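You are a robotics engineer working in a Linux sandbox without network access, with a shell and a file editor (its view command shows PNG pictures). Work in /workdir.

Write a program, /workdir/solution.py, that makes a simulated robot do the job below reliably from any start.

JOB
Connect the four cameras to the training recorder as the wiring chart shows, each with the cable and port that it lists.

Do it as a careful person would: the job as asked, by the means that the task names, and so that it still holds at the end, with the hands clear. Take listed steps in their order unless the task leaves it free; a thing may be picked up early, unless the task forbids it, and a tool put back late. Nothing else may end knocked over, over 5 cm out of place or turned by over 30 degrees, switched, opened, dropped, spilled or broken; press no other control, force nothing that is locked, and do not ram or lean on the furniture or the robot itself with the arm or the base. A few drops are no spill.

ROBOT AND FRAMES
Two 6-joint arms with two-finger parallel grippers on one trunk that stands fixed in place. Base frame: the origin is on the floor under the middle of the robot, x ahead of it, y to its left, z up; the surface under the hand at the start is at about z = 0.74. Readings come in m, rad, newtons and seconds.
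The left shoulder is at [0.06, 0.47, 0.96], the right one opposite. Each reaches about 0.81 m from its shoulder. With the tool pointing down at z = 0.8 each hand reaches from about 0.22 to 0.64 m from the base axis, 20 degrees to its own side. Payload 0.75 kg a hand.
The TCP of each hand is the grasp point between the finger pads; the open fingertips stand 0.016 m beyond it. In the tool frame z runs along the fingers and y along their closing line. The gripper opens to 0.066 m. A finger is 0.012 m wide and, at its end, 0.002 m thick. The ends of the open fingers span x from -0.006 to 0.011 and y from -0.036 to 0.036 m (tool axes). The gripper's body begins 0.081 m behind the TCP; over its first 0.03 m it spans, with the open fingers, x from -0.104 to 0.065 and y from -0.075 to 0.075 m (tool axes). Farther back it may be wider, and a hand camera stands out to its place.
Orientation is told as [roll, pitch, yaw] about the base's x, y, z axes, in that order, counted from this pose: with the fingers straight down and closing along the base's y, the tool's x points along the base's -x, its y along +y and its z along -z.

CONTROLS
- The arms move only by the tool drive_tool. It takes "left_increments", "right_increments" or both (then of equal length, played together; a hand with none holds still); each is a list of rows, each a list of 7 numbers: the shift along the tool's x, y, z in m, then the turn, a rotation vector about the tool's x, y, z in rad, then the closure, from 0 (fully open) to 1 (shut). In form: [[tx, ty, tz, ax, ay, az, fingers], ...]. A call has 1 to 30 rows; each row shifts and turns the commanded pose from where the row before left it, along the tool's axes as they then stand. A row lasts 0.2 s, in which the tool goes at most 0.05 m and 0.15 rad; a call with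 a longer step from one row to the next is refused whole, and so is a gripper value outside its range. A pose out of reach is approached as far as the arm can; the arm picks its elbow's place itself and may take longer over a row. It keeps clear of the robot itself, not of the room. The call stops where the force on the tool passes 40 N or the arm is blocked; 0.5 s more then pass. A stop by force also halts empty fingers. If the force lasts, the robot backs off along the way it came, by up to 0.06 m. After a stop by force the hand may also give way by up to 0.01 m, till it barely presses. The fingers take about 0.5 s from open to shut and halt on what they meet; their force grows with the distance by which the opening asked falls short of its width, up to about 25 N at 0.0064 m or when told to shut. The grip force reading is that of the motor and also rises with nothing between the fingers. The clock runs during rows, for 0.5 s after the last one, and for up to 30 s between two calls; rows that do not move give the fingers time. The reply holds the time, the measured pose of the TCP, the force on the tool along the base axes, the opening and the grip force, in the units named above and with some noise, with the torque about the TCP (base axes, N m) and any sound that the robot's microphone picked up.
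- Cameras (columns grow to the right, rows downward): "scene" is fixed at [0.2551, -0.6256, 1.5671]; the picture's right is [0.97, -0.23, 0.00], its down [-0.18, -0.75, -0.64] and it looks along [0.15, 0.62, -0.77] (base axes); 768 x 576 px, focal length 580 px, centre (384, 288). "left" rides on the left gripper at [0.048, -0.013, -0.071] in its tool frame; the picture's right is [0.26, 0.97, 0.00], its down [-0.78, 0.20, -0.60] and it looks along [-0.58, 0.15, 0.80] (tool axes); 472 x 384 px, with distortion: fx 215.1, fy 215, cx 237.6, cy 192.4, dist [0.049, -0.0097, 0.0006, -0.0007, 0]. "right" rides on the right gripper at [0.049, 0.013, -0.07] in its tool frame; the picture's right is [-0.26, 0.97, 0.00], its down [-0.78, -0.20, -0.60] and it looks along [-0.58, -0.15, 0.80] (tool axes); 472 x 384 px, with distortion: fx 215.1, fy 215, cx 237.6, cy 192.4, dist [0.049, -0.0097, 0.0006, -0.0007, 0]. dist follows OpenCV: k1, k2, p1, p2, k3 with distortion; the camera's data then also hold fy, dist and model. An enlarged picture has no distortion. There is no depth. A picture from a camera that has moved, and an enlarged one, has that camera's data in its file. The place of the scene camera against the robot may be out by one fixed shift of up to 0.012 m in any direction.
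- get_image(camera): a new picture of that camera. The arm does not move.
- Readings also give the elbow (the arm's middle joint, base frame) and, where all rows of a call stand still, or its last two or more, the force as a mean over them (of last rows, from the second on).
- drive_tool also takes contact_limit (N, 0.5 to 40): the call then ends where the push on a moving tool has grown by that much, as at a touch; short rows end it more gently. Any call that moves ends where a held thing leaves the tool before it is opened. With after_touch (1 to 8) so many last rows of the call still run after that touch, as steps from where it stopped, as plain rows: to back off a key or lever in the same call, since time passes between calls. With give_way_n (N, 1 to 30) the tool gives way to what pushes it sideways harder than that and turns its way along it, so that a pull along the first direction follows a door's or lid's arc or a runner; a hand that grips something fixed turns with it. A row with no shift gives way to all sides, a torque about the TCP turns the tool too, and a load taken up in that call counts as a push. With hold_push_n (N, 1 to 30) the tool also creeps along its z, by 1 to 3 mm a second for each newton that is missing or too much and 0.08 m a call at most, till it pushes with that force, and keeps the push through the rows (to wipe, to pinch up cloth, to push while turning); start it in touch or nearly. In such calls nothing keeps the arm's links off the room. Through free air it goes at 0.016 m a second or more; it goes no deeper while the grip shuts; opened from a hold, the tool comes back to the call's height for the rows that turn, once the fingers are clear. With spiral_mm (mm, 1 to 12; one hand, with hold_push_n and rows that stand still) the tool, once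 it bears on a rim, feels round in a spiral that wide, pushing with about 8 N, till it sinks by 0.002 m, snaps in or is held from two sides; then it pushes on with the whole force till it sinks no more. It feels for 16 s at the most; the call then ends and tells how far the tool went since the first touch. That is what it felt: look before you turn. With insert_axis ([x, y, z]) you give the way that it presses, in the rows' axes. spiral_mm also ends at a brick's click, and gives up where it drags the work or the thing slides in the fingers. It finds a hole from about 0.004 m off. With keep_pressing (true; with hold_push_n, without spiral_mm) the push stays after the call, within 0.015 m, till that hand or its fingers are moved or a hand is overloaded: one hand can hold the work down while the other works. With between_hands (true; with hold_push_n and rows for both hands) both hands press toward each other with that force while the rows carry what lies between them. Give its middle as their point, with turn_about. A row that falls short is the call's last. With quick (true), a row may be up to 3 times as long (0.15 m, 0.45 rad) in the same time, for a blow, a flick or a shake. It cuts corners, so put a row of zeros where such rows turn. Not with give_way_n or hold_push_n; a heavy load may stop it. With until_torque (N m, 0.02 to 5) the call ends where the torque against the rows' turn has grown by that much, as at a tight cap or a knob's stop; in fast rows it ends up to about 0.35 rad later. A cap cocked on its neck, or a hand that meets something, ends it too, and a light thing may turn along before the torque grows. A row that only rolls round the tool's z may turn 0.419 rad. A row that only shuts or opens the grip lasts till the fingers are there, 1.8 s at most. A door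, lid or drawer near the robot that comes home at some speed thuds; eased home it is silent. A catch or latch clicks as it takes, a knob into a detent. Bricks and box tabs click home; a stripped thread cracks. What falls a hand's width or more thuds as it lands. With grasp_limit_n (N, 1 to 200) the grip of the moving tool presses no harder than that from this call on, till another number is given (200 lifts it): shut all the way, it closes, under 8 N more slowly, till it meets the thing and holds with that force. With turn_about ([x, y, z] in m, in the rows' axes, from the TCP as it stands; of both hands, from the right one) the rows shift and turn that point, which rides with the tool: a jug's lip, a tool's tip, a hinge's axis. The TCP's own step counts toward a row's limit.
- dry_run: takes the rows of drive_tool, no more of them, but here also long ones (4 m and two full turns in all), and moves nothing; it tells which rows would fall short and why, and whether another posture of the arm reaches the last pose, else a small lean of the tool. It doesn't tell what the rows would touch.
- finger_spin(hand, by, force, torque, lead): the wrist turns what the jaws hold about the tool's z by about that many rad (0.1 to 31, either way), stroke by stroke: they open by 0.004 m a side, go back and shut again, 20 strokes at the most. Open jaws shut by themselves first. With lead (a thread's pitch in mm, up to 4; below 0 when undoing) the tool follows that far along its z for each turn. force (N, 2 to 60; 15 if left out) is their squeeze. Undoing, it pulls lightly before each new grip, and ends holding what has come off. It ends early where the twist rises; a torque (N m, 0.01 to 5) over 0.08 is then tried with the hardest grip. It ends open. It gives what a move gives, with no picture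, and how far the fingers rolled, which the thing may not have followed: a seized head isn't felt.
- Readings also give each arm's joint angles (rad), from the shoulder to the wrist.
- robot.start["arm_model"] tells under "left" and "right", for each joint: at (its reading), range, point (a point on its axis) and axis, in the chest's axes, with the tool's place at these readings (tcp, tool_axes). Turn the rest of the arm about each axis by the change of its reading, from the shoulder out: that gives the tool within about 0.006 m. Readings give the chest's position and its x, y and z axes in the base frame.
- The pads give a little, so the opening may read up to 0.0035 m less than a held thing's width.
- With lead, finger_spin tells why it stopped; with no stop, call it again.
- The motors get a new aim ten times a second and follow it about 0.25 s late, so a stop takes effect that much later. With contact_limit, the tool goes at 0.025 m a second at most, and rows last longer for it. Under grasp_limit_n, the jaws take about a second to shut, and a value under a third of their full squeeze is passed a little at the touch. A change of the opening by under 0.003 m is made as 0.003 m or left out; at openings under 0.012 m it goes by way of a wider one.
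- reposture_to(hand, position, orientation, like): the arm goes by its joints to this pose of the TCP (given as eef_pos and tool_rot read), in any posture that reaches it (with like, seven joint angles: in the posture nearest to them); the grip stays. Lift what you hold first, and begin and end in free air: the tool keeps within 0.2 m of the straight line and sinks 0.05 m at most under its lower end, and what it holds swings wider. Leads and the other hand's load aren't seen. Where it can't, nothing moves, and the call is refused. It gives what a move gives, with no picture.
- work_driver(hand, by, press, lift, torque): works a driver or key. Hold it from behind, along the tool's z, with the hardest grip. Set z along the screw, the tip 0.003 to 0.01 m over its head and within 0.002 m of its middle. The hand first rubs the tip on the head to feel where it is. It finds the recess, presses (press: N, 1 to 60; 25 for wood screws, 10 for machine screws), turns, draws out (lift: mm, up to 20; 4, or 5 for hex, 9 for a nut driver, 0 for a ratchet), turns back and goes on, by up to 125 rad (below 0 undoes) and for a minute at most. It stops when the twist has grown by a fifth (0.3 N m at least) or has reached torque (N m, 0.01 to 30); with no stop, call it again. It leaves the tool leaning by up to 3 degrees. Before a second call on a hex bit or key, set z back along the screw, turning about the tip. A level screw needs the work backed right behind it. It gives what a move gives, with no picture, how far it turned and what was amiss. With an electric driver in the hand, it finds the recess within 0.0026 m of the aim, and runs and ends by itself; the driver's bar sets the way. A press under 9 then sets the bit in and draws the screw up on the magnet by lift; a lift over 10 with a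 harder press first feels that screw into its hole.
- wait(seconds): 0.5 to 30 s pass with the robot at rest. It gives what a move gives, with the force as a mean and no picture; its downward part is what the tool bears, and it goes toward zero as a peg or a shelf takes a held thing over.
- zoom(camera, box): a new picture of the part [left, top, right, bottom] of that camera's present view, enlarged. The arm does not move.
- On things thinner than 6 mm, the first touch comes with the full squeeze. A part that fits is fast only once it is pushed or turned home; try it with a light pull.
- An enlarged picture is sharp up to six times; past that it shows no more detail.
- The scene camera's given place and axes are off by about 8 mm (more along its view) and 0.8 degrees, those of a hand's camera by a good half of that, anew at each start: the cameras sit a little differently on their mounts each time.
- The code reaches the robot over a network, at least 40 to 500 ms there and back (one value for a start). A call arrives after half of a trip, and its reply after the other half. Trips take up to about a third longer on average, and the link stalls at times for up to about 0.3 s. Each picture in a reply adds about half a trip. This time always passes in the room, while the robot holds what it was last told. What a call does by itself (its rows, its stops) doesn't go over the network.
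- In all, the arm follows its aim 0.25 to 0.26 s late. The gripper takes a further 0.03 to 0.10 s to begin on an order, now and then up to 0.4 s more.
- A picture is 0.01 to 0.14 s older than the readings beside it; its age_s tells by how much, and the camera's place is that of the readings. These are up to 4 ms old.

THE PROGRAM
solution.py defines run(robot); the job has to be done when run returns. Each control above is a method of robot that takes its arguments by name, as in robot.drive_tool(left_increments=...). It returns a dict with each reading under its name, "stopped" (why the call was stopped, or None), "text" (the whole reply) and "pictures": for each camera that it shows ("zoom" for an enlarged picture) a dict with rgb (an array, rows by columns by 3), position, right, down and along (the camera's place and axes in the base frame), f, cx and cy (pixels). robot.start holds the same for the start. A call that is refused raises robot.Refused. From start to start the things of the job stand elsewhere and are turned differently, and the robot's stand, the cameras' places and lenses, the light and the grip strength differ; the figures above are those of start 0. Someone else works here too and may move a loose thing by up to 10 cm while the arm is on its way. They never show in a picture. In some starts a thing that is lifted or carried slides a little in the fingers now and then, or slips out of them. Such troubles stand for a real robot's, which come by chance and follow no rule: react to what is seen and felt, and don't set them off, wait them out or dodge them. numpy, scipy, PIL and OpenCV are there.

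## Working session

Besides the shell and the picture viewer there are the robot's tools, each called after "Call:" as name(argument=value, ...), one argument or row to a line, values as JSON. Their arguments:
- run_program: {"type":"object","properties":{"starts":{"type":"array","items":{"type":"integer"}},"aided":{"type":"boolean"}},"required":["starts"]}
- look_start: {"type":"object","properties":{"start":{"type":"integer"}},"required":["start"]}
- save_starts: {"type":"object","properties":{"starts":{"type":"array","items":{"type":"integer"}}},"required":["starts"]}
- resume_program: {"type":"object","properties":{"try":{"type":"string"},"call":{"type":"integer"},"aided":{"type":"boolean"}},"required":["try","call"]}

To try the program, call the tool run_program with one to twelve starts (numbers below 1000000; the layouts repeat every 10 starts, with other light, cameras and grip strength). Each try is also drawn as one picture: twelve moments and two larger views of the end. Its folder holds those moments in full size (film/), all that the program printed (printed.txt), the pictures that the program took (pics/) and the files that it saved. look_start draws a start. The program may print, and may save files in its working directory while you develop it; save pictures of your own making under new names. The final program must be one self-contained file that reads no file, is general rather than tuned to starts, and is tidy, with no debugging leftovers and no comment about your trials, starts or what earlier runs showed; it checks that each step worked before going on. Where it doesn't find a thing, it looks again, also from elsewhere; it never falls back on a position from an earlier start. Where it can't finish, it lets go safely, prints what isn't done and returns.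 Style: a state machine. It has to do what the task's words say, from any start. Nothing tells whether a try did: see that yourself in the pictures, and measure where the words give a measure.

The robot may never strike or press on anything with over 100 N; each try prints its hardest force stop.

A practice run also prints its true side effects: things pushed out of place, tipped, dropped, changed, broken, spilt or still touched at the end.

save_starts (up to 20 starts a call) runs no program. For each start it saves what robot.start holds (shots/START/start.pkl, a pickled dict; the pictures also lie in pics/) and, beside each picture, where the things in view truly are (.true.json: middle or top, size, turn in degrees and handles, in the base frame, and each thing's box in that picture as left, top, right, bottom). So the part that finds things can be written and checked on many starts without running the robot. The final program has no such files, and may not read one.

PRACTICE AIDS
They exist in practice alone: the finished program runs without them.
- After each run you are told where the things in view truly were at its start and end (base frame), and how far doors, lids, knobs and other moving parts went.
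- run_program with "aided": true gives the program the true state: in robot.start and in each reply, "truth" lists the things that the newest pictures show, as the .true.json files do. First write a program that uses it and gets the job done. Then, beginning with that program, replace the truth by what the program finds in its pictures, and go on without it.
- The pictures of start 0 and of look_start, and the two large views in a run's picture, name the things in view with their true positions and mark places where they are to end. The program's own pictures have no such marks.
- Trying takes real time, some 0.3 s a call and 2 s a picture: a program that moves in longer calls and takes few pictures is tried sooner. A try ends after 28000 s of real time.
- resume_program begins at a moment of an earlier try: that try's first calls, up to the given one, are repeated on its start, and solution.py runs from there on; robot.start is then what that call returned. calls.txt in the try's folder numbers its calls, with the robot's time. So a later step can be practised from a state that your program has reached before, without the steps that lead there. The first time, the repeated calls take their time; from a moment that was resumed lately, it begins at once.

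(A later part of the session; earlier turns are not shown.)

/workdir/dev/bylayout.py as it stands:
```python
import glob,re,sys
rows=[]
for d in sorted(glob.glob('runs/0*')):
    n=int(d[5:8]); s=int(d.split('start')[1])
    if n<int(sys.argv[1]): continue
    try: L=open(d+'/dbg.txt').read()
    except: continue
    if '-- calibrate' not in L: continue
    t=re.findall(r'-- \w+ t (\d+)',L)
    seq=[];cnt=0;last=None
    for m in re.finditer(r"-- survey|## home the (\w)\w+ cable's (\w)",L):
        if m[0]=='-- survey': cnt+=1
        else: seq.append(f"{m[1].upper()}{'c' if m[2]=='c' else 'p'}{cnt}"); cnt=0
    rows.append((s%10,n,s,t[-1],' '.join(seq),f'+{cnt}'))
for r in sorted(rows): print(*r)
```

```bash
cd /workdir && cat src/50_hand.py; cat src/20_arm.py
```

```text
# ---------------------------------------------------------------- hands and what they see

def zoom_box(picture, local, factor):
    """The box that enlarges a camera's view around a point given in its own axes."""
    size = np.array(picture['rgb'].shape[1::-1])
    middle = local[:2] / max(local[2], 0.01) * picture['f'] + [picture['cx'], picture['cy']]
    corner = np.clip(middle - size / factor / 2, 0, size - size / factor)
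    return [float(value) for value in (*corner, *(corner + size / factor))]


class Hand(Arm):
    """An arm with the camera that rides on its gripper."""

    def __init__(self, robot, side, readings):
        super().__init__(robot, side, readings)
        self.lens = robot.start['pictures'][side]
        self.mount = self.pose.inverse @ View(self.lens).camera
        self.offset, self.finger_share, self.tilt, self.white = Pose(), 0.6, np.zeros(3), np.ones(3)
        self.obstacles = [STAND]

    @property
    def eye(self):
        """Where the camera really is on the tool."""
        return Pose(R=turn(self.tilt)) @ self.mount @ self.offset

    def can(self, pose, gap=4 * MM, spare=0.0):
        """Whether the tool reaches the pose and stays clear of everything there.
        The robot itself keeps it off the stand, going by the readings."""
        q = self.posture(pose, spare)
        return (q is not None and clearance(self.obstacles, pose(GRIPPER)) > gap
                and clearance([STAND], self.chain.forward(q - self.bias)[0](GRIPPER)) > gap + 4 * MM)

    def route(self, q, goal, height):
        """Poses that rise to that height or more, swing over and come down on the goal; None if there are none."""
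        start = self.chain.forward(q)[0]
        lowest = max(height, min(start.t[2], goal.t[2]))
        floor = min(lowest, max(height, TABLE_Z + 0.1)) - 0.012
        for z in lowest + np.arange(0, 0.3, 0.025):
            up, over = (pose.shifted(Z * max(0, z - pose.t[2])) for pose in (start, goal))
            rise = start.line_to(up, 0.02, 0.1) if up.t[2] > start.t[2] else []
            fall = over.line_to(goal, 0.02, 0.1) if over.t[2] > goal.t[2] else []
            first, last = self.chain.track(q, rise), self.posture(over, -5 * MM)
            if first is None or last is None or rise and not self.can(up, -1, -5 * MM):
                continue
            way = self.chain.swing(first[-1], last)
            gap = min(0.02, *(clearance(self.obstacles, pose(LADEN_GRIPPER)) - 2 * MM for pose in (up, over)))
            if all(pose.t[2] > floor and clearance(self.obstacles, pose(LADEN_GRIPPER)) > gap for pose in way):
                return rise + way + fall
        return None

    def go(self, goal, height=0.0):
        """Travel to the goal, by way of an easy pose if need be; True if the tool got there."""
        if not self.can(goal, 0, -5 * MM):
            dbg('no route: bad goal', fmt(goal))  #D
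            return False
        way = self.route(self.joints, goal, height)
        for y, z in ((0.2, 0.86), (0.3, 0.92), (0.15, 1.0)):
            if way is None:
                via = tool_pose([0.35, y * self.sign, z])
                legs = self.route(self.joints, via, height), self.route(self.posture(via), goal, height)
                way = legs[0] + legs[1] if all(legs) else None
        if way is None: dbg('no route', fmt(self.pose), fmt(goal))  #D
        return way is not None and self.move(way) and self.pose.distance(goal)[0] < 0.02

    def look(self, point, factor):
        """An enlarged picture around a point, with the fingers marked in it."""
        box = zoom_box(self.lens, (self.pose @ self.eye).inverse(point), factor)
        view = View(self.robot.zoom(camera=self.side, box=box)['pictures']['zoom'], self.white)
        view.angles = self.angles_for(view.camera @ self.mount.inverse)
        view.tool = self.chain.forward(view.angles + self.bias)[0]
        view.camera = view.tool @ self.eye
        near, far = (view.mask(view.tool(finger_corners(side, self.width - 0.8 * MM, 55 * MM)))
                     for side in (-self.sign, self.sign))
        view.near_finger, view.fingers = grow(near, 2), grow(near | far, 2)
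        return view

    def vantage(self, point, distance, slope, heading=0.0, lean=0.0):
        """The tool's pose from which the camera sees a point just clear of the fingertips, along
        a line that rises by slope from straight down and leans toward the arm's own side."""
        tool = tool_pose(np.zeros(3), heading, slope - 13 * DEG)
        tool = tool.shifted(-tool_pose(point, heading, slope).R[:, 2] * distance - tool(self.mount.t))
        return Pose(point, turn(-X * self.sign * lean)) @ tool

    def close_vantages(self, point, wish=0):
        """Poses from which to look closely at a socket there, first those that face the wished way (degrees)."""
        ways = lattice([0.15, 0.18, 0.21], [48, 40, 32, 56], [0, 15, -15, 30, -30])
        for distance, slope, heading in sorted(ways, key=lambda way: np.abs(way - [0.15, 48, wish]) @ [30, 0.08, 0.08]):
            pose = self.vantage(point, distance, slope * DEG, heading * DEG)
            if self.can(pose, 0.012) and self.posture(pose)[4] > 0.25:
                yield pose

    def calibrate(self):
        """Over the bare bench: find where the camera sits against the fingertips, and its tint.
        True if the fingers' outline fits well."""
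        view = self.look(self.pose(Z * TIP_Z), 1.6)
        guesses = lattice([-7, 0, 7], [-7, 0, 7], [-14, -7, 0, 7, 14]) * MM @ view.camera.R.T
        best = max((fit_edges(view, finger_model(self.width), view.tool.shifted(guess), [8 * MM] * 3 + [0.4 * DEG] * 3,
                              (20, 14, 9, 5, 3, 2), view.tool) for guess in guesses), key=lambda fit: fit.share)
        dbg('fingers', best.count, round(best.share, 2))  #D
        if best.share > self.finger_share:
            self.offset, self.finger_share = self.mount.inverse @ best.pose.inverse @ view.camera, best.share
        bench = view.rgb[~view.fingers & (view.grey > 80) & (view.rgb.max(2) < 245) & (view.saturation < 0.3)]
        if len(bench) > 1000:
            self.white = self.white * np.median(bench / bench.mean(1, keepdims=True), 0)
        return best.share > 0.93


# ---------------------------------------------------------------- the things of the job

COLOUR_NAMES = {'red': 0, 'orange': 25, 'yellow': 55, 'green': 135, 'blue': 215, 'purple': 265, 'pink': 320}


class Socket:
    """A socket that the chart names."""

    def __init__(self, name, mark, framed, cable):
        self.name, self.mark, self.framed, self.cable = name, mark, framed, cable
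        self.pose, self.measured, self.turn = None, False, 0
        self.begun = self.filled = self.proud = False
        self.setbacks = {'left': 0, 'right': 0}

    def gap_to(self, plug):
        """How far a plug's boot stands off the socket."""
        return -self.pose.inverse(plug.t)[0]

    @property
    def boxes(self):
        """The device around the socket, and the plug in it."""
        pose = level(np.r_[self.pose.t[:2], SOCKET_Z], self.pose.heading)
        plug = [(pose, [-0.045, -0.007, -0.007], [0, 0.007, 0.006])] * self.filled
        if self.framed:
            return plug + [(pose, [0, -0.076, -1], [0.2, 0.076, 0.025])]
        return plug + [(pose, [0, -0.049, -1], [0.12, 0.049, 0.039]), (pose, [0.002, -0.04, 0], [0.12, 0.04, 0.09]),
                       (pose, [-0.008, -0.036, 0.06], [0.14, 0.036, 0.118])]


class Cable:
    """A row of the chart: a cable, known by its hue, and its two sockets."""

    def __init__(self, row, hues):
        camera, self.hue, port = row
        gaps = wrap(np.array(hues) - self.hue) / 2
        self.hues = (gaps[gaps < -1e-6].max(initial=-35 * DEG), gaps[gaps > 1e-6].min(initial=35 * DEG))
        self.name = min(COLOUR_NAMES, key=lambda name: abs(wrap(COLOUR_NAMES[name] * DEG - self.hue)))
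        self.sockets = [Socket(f"the {self.name} cable's camera", camera, False, self),
                        Socket(f"the {self.name} cable's recorder port", port, True, self)]
        self.roll, self.tried, self.laid, self.mirages = 0.0, [], [], []

    @property
    def open_sockets(self):
        return [socket for socket in self.sockets if socket.measured and not socket.filled]

    @property
    def twisted(self):
        """Whether its loose plug would roll over when let go."""
        return abs(self.roll) > 22 * DEG

    @property
    def seats(self):
        return [socket.pose for socket in self.sockets if socket.filled]

    def pixels(self, view):
        offset = np.angle(view.chroma * np.exp(-1j * self.hue))
        return view.coloured & (offset > self.hues[0]) & (offset < self.hues[1])


def identify_sockets(view, sockets, faces, reach):
    """Those of the sockets that show near the given faces, each known by its mark: {socket: pose}."""
    found = {}
    for framed in {socket.framed for socket in sockets}:
        places = [place for face in faces for place in match_sockets(view, face, framed, view.fingers, reach, 0.6 * MM)]
        tried = []
        for score, pose in sorted(places, key=lambda place: -place[0]):
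            pixel, scale = view.project(pose.t), view.scale(pose.t)
            if any(np.linalg.norm(pixel - other) < 8 * MM * scale for other in tried):
                continue
            tried.append(pixel)
            fit = fit_edges(view, socket_model(framed, view.fingers), pose, [0.04] * 3 + [0.06] * 3, (5, 4, 3, 3, 2, 2))
            if fit.share < 0.6:
                continue
            kin = [socket for socket in sockets if socket.framed == framed]
            mark = socket_mark(view, fit.pose, framed)
            if mark is not None:
                kin.sort(key=lambda socket: -(socket.mark @ mark))
                if kin[0].mark @ mark > max(0.6, kin[1].mark @ mark + 0.15):
                    found.setdefault(kin[0], fit.pose)
            elif score > 0.85 and not framed:
                for socket in kin:
                    if socket.pose and np.linalg.norm(socket.pose.t - fit.pose.t) < 0.045:
                        found.setdefault(socket, fit.pose)
    return found


class Sight:
    """A socket's pose as a hand's camera saw it, and how far off (m, rad) that is likely to be."""

    def __init__(self, hand, view, socket, pose, shift, angle):
        self.hand, self.angles, self.socket, self.seen = hand, view.angles, socket, view.camera.inverse @ pose
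        self.doubt = np.repeat([shift, angle], 3)

    @property
    def pose(self):
        return self.hand.chain.forward(self.angles + self.hand.bias)[0] @ self.hand.eye @ self.seen


def reconcile(hands, sights):
    """Find the joints' bias, the cameras' tilt and the sockets' poses that explain the sights best,
    given that all sockets are level, at one height, and face much the same way."""
    sockets = list(dict.fromkeys(sight.socket for sight in sights))
    count, first = len(sockets), 9 * len(hands)
    values = np.concatenate([np.r_[hand.bias, hand.tilt] for hand in hands]
                            + [np.r_[socket.pose.t[:2], socket.pose.heading] for socket in sockets])
    prior = block_diag(np.diag(np.tile([1 / 2.5] * 6 + [1 / 0.5] * 3, len(hands))),
                       np.kron(np.eye(count) - 1 / count, [0, 0, 1 / 0.7])) / DEG
    for tolerance in (1000, 20, 6, 3, 2, 2):
        slopes, misses = [prior], [prior @ values]
        for sight in sights:
            h, s = 9 * hands.index(sight.hand), first + 3 * sockets.index(sight.socket)
            tool, J = sight.hand.chain.forward(sight.angles + sight.hand.bias)
            seen, slope = tool @ sight.hand.eye @ sight.seen, np.zeros((6, len(values)))
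            slope[:, h:h + 6], slope[3:, h + 6:h + 9], slope[[0, 1, 5], [s, s + 1, s + 2]] = J, tool.R, -1
            slope[:3, h:h + 9] += np.cross(slope[3:, h:h + 9].T, seen.t - tool.t).T
            miss = np.r_[seen.t - [*values[s:s + 2], SOCKET_Z], turn_vector(seen.R @ turn(-Z * values[s + 2]))]
            weight = 1 / np.hypot(sight.doubt, miss / tolerance)
            slopes.append(slope * weight[:, None])
            misses.append(miss * weight)
        values = values - np.linalg.lstsq(np.vstack(slopes), np.concatenate(misses), rcond=None)[0]
        for hand, errors in zip(hands, values[:first].reshape(-1, 9)):
            hand.bias, hand.tilt = errors[:6], errors[6:]
    for socket, (x, y, heading) in zip(sockets, values[first:].reshape(-1, 3)):
        socket.pose = level([x, y, SOCKET_Z], heading)
    dbg('reconciled', len(sights), 'rms', round(float(np.sqrt(np.mean(np.square(misses[1:])))), 2), 'last', np.round(miss / np.repeat([MM, DEG], 3), 1), np.round(np.r_[sight.hand.bias, sight.hand.tilt] / DEG, 1))  #D


# ---------------------------------------------------------------- arms

FULL_OPENING, FULL_SQUEEZE = 0.066, 200
JOINTS = [0, 1, 3, 4, 5, 6]
UPPER_ARM, UPPER_ARM_LEAN, FOREARM, WRIST_TO_TCP = 0.3059, 0.196, 0.3, 0.1997
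LONGEST_REACH = 0.597
JOINT_STIFFNESS = np.array([172, 200, 270, 50, 100, 42])


class Chain:
    """Kinematics of one arm."""

    def __init__(self, model, chest):
        self.zero = np.array(model['at'])[JOINTS]
        self.limits = np.array(model['range'])[JOINTS]
        self.points = chest(np.array(model['point'])[JOINTS])
        self.axes = unit(np.array(model['axis'])[JOINTS] @ chest.R.T)
        self.tool = chest @ Pose(model['tcp'], orthonormal(np.array(model['tool_axes']).T))
        self.shoulder = self.points[1]

    def forward(self, q):
        """The tool's pose and its Jacobian."""
        R, t, axes, points = np.eye(3), np.zeros(3), [], []
        for axis, point, angle in zip(self.axes, self.points, q - self.zero):
            axes.append(R @ axis)
            points.append(R @ point + t)
            joint = turn(axis * angle)
            t, R = t + R @ (point - joint @ point), R @ joint
        tool = Pose(t, R) @ self.tool
        return tool, np.vstack([np.cross(axes, tool.t - np.array(points)).T, np.transpose(axes)])

    def solve(self, pose, q):
        """The joint angles near q that give the pose, or None."""
        for _ in range(30):
            tool, J = self.forward(q)
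            error = np.r_[pose.t - tool.t, turn_vector(pose.R @ tool.R.T)]
            if np.abs(error).max() < 1e-5:
                return q
            step = np.linalg.solve(J.T @ J + 1e-6 * np.eye(6), J.T @ error)
            q = q + step * min(1.0, 0.4 / np.abs(step).max())
        return None

    def elbow_up(self, pose, spare):
        """The joint angles for the pose, or None if it is out of easy reach or needs the wrist nearly straight."""
        x, y, z = pose(-Z * WRIST_TO_TCP) - self.shoulder
        length, azimuth, slope = np.linalg.norm([x, y, z]), np.arctan2(y, x), np.arctan2(np.hypot(x, y), z)
        if length > LONGEST_REACH - spare or np.hypot(x, y) < 0.12:
            return None
        upper = slope - np.arccos((UPPER_ARM ** 2 + length ** 2 - FOREARM ** 2) / (2 * UPPER_ARM * length))
        fore = slope + np.arccos((FOREARM ** 2 + length ** 2 - UPPER_ARM ** 2) / (2 * FOREARM * length))
        R, way = (turn(Z * azimuth) @ turn(Y * fore)).T @ pose.R, np.sign(self.axes[0, 2])
        q = np.array([way * azimuth, upper - UPPER_ARM_LEAN, fore - upper + UPPER_ARM_LEAN,
                      way * np.arctan2(R[1, 2], R[0, 2]), np.arccos(np.clip(R[2, 2], -1, 1)),
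                      way * np.arctan2(R[2, 1], -R[2, 0])])
        return q if q[4] > 0.08 and abs(q[3]) < 1.6 + 0.8 * q[4] else None

    def track(self, q, poses):
        """The joint angles from q on through the poses, or None."""
        path = [q]
        for pose in poses:
            path.append(self.solve(pose, path[-1]))
            if path[-1] is None:
                return None

    def swing(self, start, goal):
        """The tool's poses while all joints turn evenly from start to goal."""
        poses = [self.forward(q)[0] for q in np.linspace(start, goal, 7)]
        length, angle = 6 * np.max([a.distance(b) for a, b in zip(poses, poses[1:])], 0)
        count = int(max(length / 0.04, angle / 0.13, np.abs(goal - start).max() / 0.15)) + 1
        return [self.forward(q)[0] for q in np.linspace(start, goal, count + 1)[1:]]


class Arm:
    """One arm with its gripper. Its joints are soft and stick within a band around their aim,
    so a fine move leads each joint by the edge of that band, and by more where it has to push.
    The joints really stand at their readings plus bias; the aim is told in terms of the readings."""

    def __init__(self, robot, side, readings):
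        self.robot, self.side, self.readings = robot, side, readings
        self.sign = 1 if side == 'left' else -1
        chest = Pose(readings['chest position'], np.array(readings['chest axes']).T)
        self.chain = Chain(readings['arm_model'][side], chest)
        self.aim, self.bias = self.read_pose, np.zeros(6)
        self.closure = float(np.clip(1 - self.width / FULL_OPENING, 0, 1))
        self.upper_edge = np.array([3, 5, 7, 3, 0, 2]) * 1e-3
        self.shoulder_play = 0.074
        self.strain, self.heard = np.zeros(6), ''

    @property
    def read_pose(self):
        R = Rotation.from_euler('xyz', self.readings[self.side + '_tool_rot']).as_matrix()
        return Pose(self.readings[self.side + '_eef_pos'], R @ FINGERS_DOWN)

    def angles_for(self, read_pose):
        """The joints' readings that go with a pose near the present one."""
        rough = np.array(self.readings[self.side + '_joint angles'])[JOINTS]
        fine = self.chain.solve(read_pose, rough)
        return rough if fine is None else fine

    @property
    def joints(self):
        return self.angles_for(self.read_pose) + self.bias

    @property
    def pose(self):
        return self.chain.forward(self.joints)[0]

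    @property
    def width(self):
        return self.readings[self.side + '_width']

    @property
    def lead(self):
        """How far each joint's aim is ahead of the joint."""
        return self.angles_for(self.aim) - self.angles_for(self.read_pose)

    def posture(self, pose, spare=0.0):
        """The joint angles for the pose, or None if it leaves too little to spare of the reach or a joint's range."""
        q = self.chain.elbow_up(pose, spare)
        room = -1 if q is None else ((q - self.bias - self.chain.limits.T) * [[1], [-1]]).min()
        return q if room > 0.06 + 10 * spare else None

    def lever(self, q):
        return max(0.25, abs(self.chain.forward(q)[1][2, 1]))

    def band(self, q):
        """The width of each joint's band; the shoulder's grows with the arm's weight on it."""
        return np.array([0.005, self.shoulder_play * self.lever(q), 0.011, 0.004, 0.005, 0.004])

    def aim_for(self, q):
        return self.chain.forward(q - self.bias + self.strain)[0]

    def drive(self, aims, rest=0, **options):
        """Pass through the aims, then rest for some rows; True if nothing stopped the arm."""
        aims = [pose for a, b in zip([self.aim] + aims, aims) for pose in a.line_to(b, 0.045, 0.14)]
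        aims += (aims[-1:] or [self.aim]) * rest
        for first in range(0, len(aims), 30):
            rows = []
            for aim in aims[first:first + 30]:
                step = np.round(self.aim.step_to(aim), 4)
                rows.append([*map(float, step), self.closure])
                self.aim = self.aim.nudged(step)
            reply = self.robot.drive_tool(**{self.side + '_increments': rows}, **options)
            self.readings.update(reply)
            self.heard += reply.get('heard') or ''
            fell_short = any(words in reply['text'] for words in ('out of reach', 'now the measured'))
            if reply['stopped'] or fell_short or self.aim.distance(self.read_pose)[0] > 0.06:
                self.aim, self.strain = self.read_pose, np.zeros(6)
                return False
        return True

    def open_to(self, width, rest=3):
        self.closure = round(float(np.clip(1 - width / FULL_OPENING, 0, 1)), 3)
        self.drive([], rest)

    def pinch(self, force=FULL_SQUEEZE):
        self.closure = 1.0
        self.drive([], 5, grasp_limit_n=force)

    def relax(self):
        """Stop pushing: aim each joint at the middle of its band."""
        q, self.strain = self.joints, np.zeros(6)
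        self.drive([self.aim_for(q + self.upper_edge - self.band(q) / 2)], 1)

    def follow(self, poses, force=np.zeros(3), at=np.zeros(3), rest=1):
        """Pass through the poses, pushing with a force at a point of the tool.
        Gives the joints' planned path, or None if the arm was stopped."""
        path, aims = self.chain.track(self.joints, poses), []
        if path is None:
            return None
        lead = np.clip(self.lead - self.strain, self.upper_edge - self.band(path[0]), self.upper_edge)
        tool, J = self.chain.forward(path[0])
        self.strain = J.T @ np.r_[force, np.cross(tool.R @ at, force)] / JOINT_STIFFNESS
        for step, q in zip(np.diff(path, axis=0), path[1:]):
            before, lead = lead, np.where(np.abs(step) > 2e-4, self.upper_edge - (step < 0) * self.band(q), lead)
            if not aims and np.abs(lead - before).max() > 0.02:
                aims.append(self.aim_for(path[0] + lead))
            aims.append(self.aim_for(q + lead))
        return path if self.drive(aims, rest) else None

    def move(self, poses):
        """Follow the poses through free air, and learn from where the joints come to rest."""
        path = self.follow(poses)
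        if path is not None:
            self.learn_band(path)
        return path is not None

    def glide(self, goal, stride=0.012):
        return self.move(self.pose.line_to(goal, stride, 0.08))

    def learn_band(self, path):
        """A joint that has surely moved one way at last rests at that edge of its band."""
        q, lead, steps = self.joints, self.lead, np.diff(path, axis=0)
        way, band = np.sign(steps[-1]), self.band(q)
        onward = np.cumprod(steps[::-1] * way > -2e-4, axis=0)
        run = (steps[::-1] * way * onward).sum(0)
        sure = (run > 0.004 + band / 3) | (onward[-1] > 0) & (run > 1e-3) & ((q - path[0]) * way > 2e-3)
        edge = np.where(sure, lead + (way < 0) * band, np.clip(self.upper_edge, lead, lead + band))
        if sure[1] and way[1] < 0:
            self.shoulder_play = np.clip(self.shoulder_play - 0.6 * (edge - self.upper_edge)[1] / self.lever(q), 0.03, 0.13)
            edge[1] = self.upper_edge[1]
        self.upper_edge = np.clip(self.upper_edge + 0.75 * (edge - self.upper_edge), -0.05, 0.05)

    def place(self, goal, tolerance=1.2 * MM, tries=3):
        """Bring the tool's reading close to the goal; False if something stops it."""
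        for _ in range(tries):
            if not self.glide(goal):
                return False
            length, angle = self.pose.distance(goal)
            if length < tolerance and angle < tolerance * 20:
                break
        return True


# ---------------------------------------------------------------- keeping clear

def lattice(xs, ys, zs):
    return np.stack(np.meshgrid(xs, ys, zs), -1).reshape(-1, 3)


GRIPPER_BODY = np.vstack([
    lattice([-30, 30], np.linspace(-75, 75, 7), [-75, -110]),
    lattice([-95], [-28, 0, 28], [-105]), lattice([-105], [-28, 0, 28], [-130]), lattice([-62], [-20, 20], [-90]),
    lattice([65], [-25, 0, 25], [-68, -92]), lattice([-42, 42], [-42, 0, 42], [-150, -200, -240])]) * MM
GRIPPER = np.vstack([GRIPPER_BODY] + [
    lattice([-2 - 0.331 * up, 8 + 0.209 * up], [-14 - 0.43 * up, 14 + 0.43 * up], [16 - up]) * MM for up in range(0, 57, 7)])
LADEN_GRIPPER = np.vstack([GRIPPER, [-0.02, 0, 0.024]])
STAND_X = 0.168
STAND_FOOT = np.array([0.165, 0, 0.76])
STAND = (Pose(), [-1, -1, 0], [STAND_X, 1, 0.89])


def clearance(boxes, points):
    """How far the points stay out of the boxes, each given by a pose and two corners."""
    gaps = []
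    for pose, low, high in boxes:
        local = (points - pose.t) @ pose.R
        gaps.append(np.maximum(low - local, local - high).max(1).min())
    return min(gaps)
```

```bash
cd /workdir && diff -u dev/src_b059/55_plan.py src/55_plan.py; diff -u dev/src_b059/60_job.py src/60_job.py; diff -u dev/src_b059/50_hand.py src/50_hand.py; python3 dev/bylayout.py 55 | tail -60
```

```text
--- dev/src_b059/55_plan.py	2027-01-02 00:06:33.694611356 +0000
+++ src/55_plan.py	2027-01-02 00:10:40.665226703 +0000
@@ -184,16 +184,9 @@
     return ends
 
 
-def lane_of(views, cable, middle):
-    """How far ahead the cable lies near the middle of the bench."""
-    points = np.vstack([middle] + [bench_points(view, cable.pixels(view)) for view in views])
-    return np.median(points[np.abs(points[:, 1]) < 0.27, 0])
-
-
-def first_crossing(view, cables):
-    """The upper and the lower cable of the crossing nearest the middle of the bench, where the plugs lie, or Nones.
-    The upper one cuts the lower one's picture in pieces."""
-    crossings = [(np.inf, None, None)]
+def crossings(view, cables):
+    """The pairs of an upper and a lower cable that cross; the upper one cuts the lower one's picture in pieces."""
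+    pairs = set()
     for upper, lower in permutations(cables, 2):
         count, labels = cv2.connectedComponents(vivid(view, lower.pixels(view)))
         pieces, above = [np.argwhere(labels == k) for k in range(1, count)], grow(upper.pixels(view), 2)
@@ -203,8 +196,28 @@
             point = view.hit([column, row], Z * LYING_Z, Z)
             if gaps.min() < 0.055 * view.scale(point) and above[row, column]:
                 dbg('over', upper.name, lower.name, np.round(point[:2], 3), round(gaps.min()))  #D
-                crossings.append((abs(point[1]), upper, lower))
-    return min(crossings, key=lambda crossing: crossing[0])[1:]
+                pairs.add((upper, lower))
+    return pairs
+
+
+def in_turn(views, cables):
+    """The sockets in the order in which to serve them. A cable begins with the socket on the side where it lies.
+    Those that stay on their side are made fast first, and at both ends if they are hooked into one that is
+    drawn across the bench; but one that merely lies under such a cable waits for it."""
+    pairs = set().union(*(crossings(view, cables) for view in views))
+    sides = {cable: np.median(np.vstack([np.zeros(3)] + [bench_points(view, cable.pixels(view)) for view in views])[:, 1])
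+             for cable in cables}
+    for cable in cables:
+        cable.sockets.sort(key=lambda socket: -sides[cable] * socket.pose.t[1] if socket.pose else np.inf)
+    drawn = sorted((cable for cable in cables if cable.sockets[0].framed), key=lambda cable: abs(sides[cable]))
+    staying = [cable for cable in cables if cable not in drawn]
+    order = [cable.sockets[0] for cable in staying if all((other, cable) not in pairs or (cable, other) in pairs for other in drawn)]
+    if VARIANT == 1: order += [socket.cable.sockets[1] for socket in order]  #D
+    for cable in drawn:
+        order += [socket for other in staying if (other, cable) in pairs for socket in other.sockets] + cable.sockets
+        order += [other.sockets[0] for other in staying if (cable, other) in pairs]
+    dbg('sides', {cable.name: round(side, 3) for cable, side in sides.items()})  #D
+    return list(dict.fromkeys(order + [cable.sockets[1] for cable in staying]))
 
 
 def standing_plug(view, socket):
@@ -254,7 +267,7 @@
                                           if np.linalg.norm(place - self.origin) < 0.03)
         self.cost = cost + self.doubt + (tail and 4 + tail / 4) + (0 if final else 3 + 2 * len(self.cable.laid))
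         self.cost += sum(socket.setbacks.values()) + 12 * np.linalg.norm(socket.pose.t - self.origin)
-        self.cost += 0 if socket.begun else 170 - 120 * self.origin[0] if socket.framed else 45 + 15 * self.cable.turn
+        self.cost += 0 if socket.begun else 45 + 20 * socket.turn
         other, = (s for s in self.cable.sockets if s is not socket)
         if sighting.mate and other.pose:
             mate_on_left = self.plug.inverse(sighting.mate.t)[1] > 0
@@ -309,14 +322,12 @@
 
 def resting_places(pick, views):
     """Places to leave the plug at, each with its cost: best clear, on the way to its socket, and with the cable
-    drawn out straight behind it. Turning the plug the wrong way round would curl the cable up, and a cable that
-    crosses another slips off that best along its lane."""
+    drawn out straight behind it. Turning the plug the wrong way round would curl the cable up."""
     def cost(place):
         pull, shift = place(-X * 0.05) - anchor, np.linalg.norm(place.t - pick.plug.t)
         curl = abs(place.heading - chord - wrap(np.arctan2(pull[1], pull[0]) - chord)) / (40 * DEG)
         return (10 * abs(shift - 0.05) + 6 * np.linalg.norm(place.t - pick.socket.pose.t)
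                 + (30 + 60 * abs(pick.cable.roll)) * max(0, 0.12 - np.linalg.norm(pull)) + 120 * max(0, 0.04 - room(place)) + curl * min(curl, 3)
-                + (40 * abs(place.t[0] - pick.cable.lane) if pick.cable.lane and not pick.cable.seats else 0)
                 + overreach(pick, place) + sum(40 * max(0, 0.08 - np.linalg.norm(place.t - earlier)) for earlier in pick.cable.laid))
 
     trail = [pick.plug @ Pose(CONE_END)] + pick.trail[1:14]
--- dev/src_b059/60_job.py	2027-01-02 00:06:33.694657066 +0000
+++ src/60_job.py	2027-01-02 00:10:40.667844565 +0000
@@ -284,28 +284,19 @@
         return self.sort_out if any(socket.measured for socket in self.sockets) else self.finish
 
     def sort_out(self):
-        """Set the cables' turns. The near ones come first, as the others might sweep them over the bench's front edge;
-        but one that runs under another waits for it, since its plug would be carried round that and hook on it."""
+        """See how the cables lie, and give each socket its turn."""
         self.note_obstacles()
         views = list(filter(None, (self.look_down(hand, self.bench_middle + Y * 0.34 * hand.sign) for hand in self.hands[::-1])))
-        for view in views: shot(view, 'sort')  #D
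-        lanes = {cable: lane_of(views, cable, self.bench_middle) for cable in self.cables}
-        order = sorted(self.cables, key=lanes.get)
-        for view in views:
-            upper, lower = first_crossing(view, self.cables)
-            if upper and lanes[upper] > lanes[lower]:
-                order = [cable for cable in order if cable not in (upper, lower)]
-                order[1:1], upper.lane = (upper, lower), lanes[lower]
-        for place, cable in enumerate(order):
-            cable.turn = place
-        say('order', [(cable.name, round(lanes[cable], 3), cable.lane) for cable in order])  #D
+        for k, view in enumerate(views): shot(view, f'sort{k}')  #D
+        for place, socket in enumerate(in_turn(views, self.cables)):
+            socket.turn = place
+        say('order', VARIANT, [s.cable.name[0].upper() + 'cp'[s.framed] for s in sorted(self.sockets, key=lambda s: s.turn)])  #D
         return self.survey
 
     # ------------------------------------------------------------ fetching a plug
 
     def survey(self):
-        """Look over the bench and choose the next plug. The cameras come first, so that no loose end is dragged
-        under the recorder's leads."""
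+        """Look over the bench and choose the next plug."""
         cables = [cable for cable in self.cables if cable.open_sockets]
         if self.hand.readings['time_s'] > globals().get('TIME_CAP', 1400): return self.finish  #D
         if not cables or self.picks_left <= 0:
@@ -313,7 +304,7 @@
         self.picks_left -= 1
         self.note_obstacles()
         due = [cable.open_sockets[0] for cable in cables]
-        due = [socket for socket in due if socket.begun] or [socket for socket in due if not socket.framed] or due
+        due = [socket for socket in due if socket.begun] or [min(due, key=lambda socket: socket.turn)]
         self.views, picks, own = [], [], self.hand.sign
         for x, y in ((0, 0.11), (0, -0.11), (-0.1, 0), (0.08, 0), (0, 0.34), (-0.1, 0.25), (0, 0.55),
                      (0, -0.34), (-0.1, -0.25), (0, -0.55)):
--- dev/src_b059/50_hand.py	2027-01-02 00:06:33.693170855 +0000
+++ src/50_hand.py	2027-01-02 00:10:40.666382744 +0000
@@ -115,7 +115,7 @@
 
     def __init__(self, name, mark, framed, cable):
         self.name, self.mark, self.framed, self.cable = name, mark, framed, cable
-        self.pose, self.measured = None, False
+        self.pose, self.measured, self.turn = None, False, 0
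         self.begun = self.filled = self.proud = False
         self.setbacks = {'left': 0, 'right': 0}
 
@@ -145,7 +145,6 @@
         self.sockets = [Socket(f"the {self.name} cable's camera", camera, False, self),
                         Socket(f"the {self.name} cable's recorder port", port, True, self)]
         self.roll, self.tried, self.laid, self.mirages = 0.0, [], [], []
-        self.turn, self.lane = 0, None
 
     @property
     def open_sockets(self):
0 55 160 742 Pc1 Oc2 Rc1 Gc2 Op1 Gp1 Rp2 Pp1 +1
0 59 180 772 Pc1 Oc2 Rc1 Gc2 Op1 Gp1 Rp2 Pp1 +1
0 60 200 1041 Pc2 Gp1 Gc1 Op2 Oc1 Rc1 Pp6 Rp3 +1
1 55 161 1086 Rc1 Gc2 Pc1 Oc2 Op1 Gp2 Rp1 Pp4 +1
1 59 181 2954 Rc1 Gc2 Oc2 Pc7 Op2 Gp22 Pp1 Rp8 +1
1 60 201 1203 Pc1 Rc1 Pp1 Gp4 Gc5 Op2 Oc4 Rp1 +1
1 60 211 1033 Pc1 Rc1 Pp1 Gp4 Gc2 Op2 Oc2 Rp2 +1
2 55 162 987 Rc1 Gc2 Pc2 Oc2 Op3 Gp5 Rp1 Pp1 +1
2 59 182 1088 Rc1 Gc2 Pc1 Oc2 Gp1 Op3 Pp1 Rp1 +1
2 60 202 965 Rc1 Gp2 Gc1 Pc1 Op2 Oc2 Rp1 Pp2 +1
3 55 163 931 Oc2 Gc2 Op2 Rp1 Gp3 Pp3 +1
3 55 173 937 Pc1 Oc2 Rc1 Gc2 Op1 Gp2 Rp1 Pp5 +1
3 59 183 1054 Pc1 Oc2 Rc1 Gc2 Op1 Rp1 Gp2 Pp8 +1
3 59 193 1484 Pc1 Oc2 Rc1 Gc2 Op1 Gp2 Rp1 Pp11 Rp5 +1
3 60 203 1462 Pc1 Rc1 Pp1 Gp2 Gc1 Rp1 Op3 Rp19 +1
4 55 164 1299 Rc1 Gc2 Pc1 Oc2 Op3 Gp4 Rp1 Pp5 +1
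4 59 184 2007 Pc1 Rc1 Gc3 Oc2 Gp3 Pp1 Rp1 Op32 +1
4 60 204 1064 Rc1 Op1 Oc3 Gp2 Gc2 Pc1 Rp1 Pp2 +1
5 55 165 778 Rc1 Pc1 Oc2 Gc2 Gp1 Op1 Rp2 Pp2 +1
5 59 185 744 Rc1 Pc1 Oc2 Gc2 Gp1 Op1 Rp1 Pp2 +1
5 60 205 837 Pc1 Rc1 Gp2 Gc2 Op2 Oc2 Pp2 Rp1 +1
6 55 166 983 Pc1 Oc2 Rc2 Gc2 Op2 Gp3 Rp2 Pp2 +1
6 59 186 798 Pc1 Oc2 Rc1 Gc2 Op3 Gp1 Rp1 Pp2 +1
6 60 206 996 Pc1 Op2 Oc1 Rc1 Gp3 Gc3 Pp4 Rp1 +1
7 55 167 1024 Pc1 Rc1 Oc2 Gc2 Gp4 Op2 Rp1 Pp1 +1
7 59 187 924 Pc1 Rc1 Oc2 Gc2 Op1 Gp1 Rp1 Pp2 +1
7 60 207 934 Pc1 Rc1 Gp2 Gc2 Op2 Oc2 Pp1 Rp1 +1
8 55 168 853 Pc1 Rc1 Gc1 Oc2 Gp3 Op1 Rp1 Pp1 +1
8 59 188 998 Pc1 Rc1 Gc1 Oc2 Pp1 Op6 Rp1 Gp5 +1
8 60 208 862 Rc1 Pc1 Gp2 Gc1 Op2 Oc2 Rp1 Pp2 +1
9 55 169 2218 Pc1 Oc2 Gc2 Rc3 Gp7 Op2 Pp2 +24
9 55 179 2234 Pc1 Oc2 Gc2 Rc3 Op2 Gp9 Rp13 +5
9 59 189 1428 Pc1 Oc2 Gc2 Rc2 Gp2 Op6 Pp2 Rp14 +1
9 59 199 4504 Pc1 Oc2 Gc2 Rc24 Op3 Gp2 Rp36 Pp2 +29
9 60 209 1457 Pc1 Rc1 Gp2 Gc1 Op4 Rp5 Oc2 Pp4 +3
9 60 219 1428 Pc1 Rc1 Gp2 Gc1 Rp7 +16
```

```bash
cd /workdir && ls runs | tail -30 | tr '\n' ' '; ls runs/060_start209/v | head -20 | tr '\n' ' '; cat dev/story.py; cat dev/xcommon.py; cat dev/brief.py
```

```text
055_start169 055_start173 055_start179 056_start146 057_start146 058_start179 059_start180 059_start181 059_start182 059_start183 059_start184 059_start185 059_start186 059_start187 059_start188 059_start189 059_start193 059_start199 060_start200 060_start201 060_start202 060_start203 060_start204 060_start205 060_start206 060_start207 060_start208 060_start209 060_start211 060_start219 0086_sort0.jpg 0086_sort1.jpg 0088_survey.jpg 0090_survey.jpg 0093_hover.jpg 0094_high.jpg 0096_lying.jpg 0098_lying.jpg 0103_held.jpg 0106_align.jpg 0106_held.jpg 0108_align.jpg 0127_survey.jpg 0129_survey.jpg 0132_hover.jpg 0133_high.jpg 0135_lying.jpg 0137_lying.jpg 0144_held.jpg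 0151_lying.jpg """story.py RUN lo hi [cols] [S]: a top view stitched from each survey."""
exec(open('/workdir/dev/lib.py').read())
import re
def topview(view,S):
    xs=np.arange(0.53,0.13,-1/S); ys=np.arange(0.47,-0.47,-1/S)
    P=np.stack([np.repeat(xs[:,None],len(ys),1),np.repeat(ys[None],len(xs),0),np.full((len(xs),len(ys)),0.745)],-1).reshape(-1,3)
    px=view.project(P).reshape(len(xs),len(ys),2).astype(np.float32)
    im=cv2.remap(np.uint8(np.clip(view.rgb,0,255)),px[...,0],px[...,1],cv2.INTER_AREA)
    f=cv2.remap(np.uint8(~view.fingers),px[...,0],px[...,1],cv2.INTER_NEAREST)
    return im,f>0
R=Replay(sys.argv[1]); lo,hi=int(sys.argv[2]),int(sys.argv[3]); cols=int(sys.argv[4]) if len(sys.argv)>4 else 3; S=int(sys.argv[5]) if len(sys.argv)>5 else 520
groups=[]
for n,t in R.lines:
    if t.startswith('-- survey'): groups.append([n,[],''])
    elif t.startswith('survey') and groups: groups[-1][1].append(n)
    elif re.match('## (pick|tug)',t) and groups and not groups[-1][2]:
        m=re.search(r"(pick|tug) the (\w)\w+ cable's (\w)",t); p=re.findall(r'\[([^\]]*)\]',t)[0].split()
        groups[-1][2]=(f'{m[1]} {m[2].upper()}{"c" if m[3]=="c" else "p"}',float(p[0]),float(p[1]))
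out=[]
for n,idx,what in groups:
    if not lo<=n<=hi or not idx: continue
    acc=None
    for i in idx[::-1]:
        im,f=topview(R.view(i),S); acc=im*0 if acc is None else acc; acc[f]=im[f]
    acc=np.ascontiguousarray(acc)
    if what: cv2.circle(acc,(int((0.47-what[2])*S),int((0.53-what[1])*S)),9,(0,0,255),1)
    cv2.putText(acc,f'{n} {what[0] if what else ""}',(3,14),0,.5,(255,255,0),1); out.append(np.pad(acc,((0,3),(0,3),(0,0))))
while len(out)%cols: out.append(out[0]*0)
cv2.imwrite('/tmp/m.png',np.vstack([np.hstack(out[k:k+cols]) for k in range(0,len(out),cols)])[...,::-1])


def overlay(view,name,plugs=(),socket=None,S=1.5):
    im=cv2.resize(np.uint8(np.clip(view.rgb,0,255)),None,fx=S,fy=S,interpolation=cv2.INTER_CUBIC)
    px=lambda P:np.int32(((view.project(P)+0.5)*S-0.5)*16)
    for plug in plugs:
        for s in(BOOT,CONE,NOSE): cv2.polylines(im,[cv2.convexHull(px(plug(s)))],True,(0,0,255),1,cv2.LINE_AA,4)
    if socket is not None:
        for sz in(HOLE,HOLE+2*RIM): cv2.polylines(im,[px(socket(np.array([l[0] for l in rectangle(sz)])))],True,(255,0,0),1,cv2.LINE_AA,4)
    cv2.imwrite(name+'.jpg',im[::-1,::-1,::-1])
def fmt(p): return f'{np.round(p.t*1e3,1)} ypr {np.round(Rotation.from_matrix(p.R).as_euler("ZYX",degrees=True),1)}'
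import sys,glob,re
for d in sorted(glob.glob(f'/workdir/runs/{sys.argv[1]}*')):
    lo=int(sys.argv[2]) if len(sys.argv)>2 else 0; hi=int(sys.argv[3]) if len(sys.argv)>3 else 1e9
    print('==',d.split('/')[-1]); cur=''; 
    for l in open(d+'/dbg.txt'):
        if not l.startswith('['): continue
        n=int(l[1:l.index(']')]); t=l[l.index(']')+1:].strip()
        if not lo<=n<=hi: continue
        t=re.sub(r"the (\w)\w+ cable's (?:recorder )?(\w)\w+",lambda m:m.group(1).upper()+m.group(2),t); t=re.sub(r'\s+',' ',t).replace('[ ','[').replace(', ',',').replace('0.','.').replace('left','L').replace('right','R').replace('direct','d').replace('relay0','r')
        if t.startswith('## pick') or t.startswith('## tug'):
            t=re.sub(r'\[[^\]]*\] ypr \[(\S+) [^\]]*\]',r'\1',t); t=re.sub(r' \S+$','',t)
            if cur: print(cur)
            cur=f'{n} '+t[3:].replace('pick ','')
        elif t.startswith('## lay'): cur+=' >'+re.sub(r'## lay down\s*(back)?\s*\[(\S+) (\S+) \S+\s*\] ypr \[(\S+) .*',r'\1(\2\3\4)',t)
        elif t.startswith('## home'): cur+=' HOME'
        elif t.startswith('## let go'): pass
        elif t.startswith('## regrip'): cur+=' RG'
        elif t.startswith('##'): cur+=' '+t[3:]
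        elif t.startswith('[stopped'): cur+=' !stop'
        elif 'out of reach' in t: cur+=' !short'
        elif t.startswith('no route'): cur+=' !route'
        elif t.startswith('-- grasp'): cur+=' g'
        elif t.startswith('-- lift'): cur+=' l'
        elif t.startswith('-- enter'): cur+=' e'
        elif t.startswith('-- inspect'): cur+=' INSPECT'
        elif t.startswith('tug width'): cur+=' w'+t.split()[2]
    print(re.sub(r'( !route)+',' !route',cur))
```

```bash
cd /workdir && python3 dev/story.py 060_start219 0 900 3 520; python3 dev/brief.py 060_start219 | head -40
```

```text
== 060_start219
 order 0 ['Pc','Rc','Gp','Gc','Rp','Op','Oc','Pp']
91 Pc R (21,0,0) d21 [.352 -.02 ] 80 g l e HOME
129 Rc L (21,-15,-17) d21 [.234 .148] -96 g l e HOME
168 Gp R (-5,0,-9) r [.435 -.133] 100 g l >(35.8.9.)
192 Gp L (17,0,0) d17 [.344 .079] 108 g l e HOME
231 Gc L (21,0,0) d21 [.304 .078] 104 g l e HOME
268 tug Rp L 1 (8,0,-36) [.205 .2 ] -92. !short
283 tug Rp L 3 (8,0,-36) [.203 .197] -92. !short
298 tug Rp L 5 (8,0,-36) [.203 .2 ] -88. !short
323 tug Rp L 1 (25,0,12) [.19 .54] 132.3 w.0031 >(43.30..)
362 Rp L (40,0,0) d40 [.394 .367] 60
388 tug Rp L 12 (8,0,-12) [.18 .16] -117.9 w.0039 >(27.16.-105.)
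409 Rp L (40,-15,0) d40 [.252 .157] -104 g l e HOME
452 Op L (21,-15,-9) r [.456 .174] 80
465 tug Op L 9 (-30,0,12) [.466 .073] -76. w.0
500 tug Op L 1 (8,0,0) [.417 .252] -12. w.0034 >(35.-2.-45.)
520 Op L (40,0,0) d40 [.343 .268] 96
523 tug Op L 1 (8,0,0) [.339 .269] 104. w.0053 >(35.16.105.)
543 Op L (8,-15,44) d40 [.467 .142] -76
546 Op L (32,42,17) d32 [.467 .145] -79 g l RG >(393.10.2-79.4) g
572 Op L (8,0,0) d40 [.419 .118] -104 g l RG >(396.6121.3-73.2) g
597 tug Op L 12 (8,0,0) [.478 .175] -2.
627 tug Op L 3 (8,0,0) [.32 .06] -96.8 w.0025 >(27.-10.-105.)
649 Op R (25,0,-9) d25 [.408 .112] 60
652 tug Op R 5 (8,0,0) [.409 .114] 6. w.002 >(43.-20.-3.)
672 tug Op R 1 (8,0,0) [.374 -.225] -76. w.0034 >(33.-20.-75.)
692 tug Op R 1 (8,0,0) [.331 -.201] -72. w.0034 >(41.-10.-15.)
713 tug Op R 1 (8,0,0) [.41 -.1 ] -2. w.0031 >(35.-12.-3.)
735 tug Op R 1 (8,0,0) [.348 -.123] -36. w.0034 >(43.-6..)
755 tug Op R 1 (8,0,0) [.429 -.06 ] . w.0031 >(37.-26.-45.)
775 tug Op R 1 (8,0,0) [.339 -.236] -8. w.0036 >(27.-18.-105.)
```

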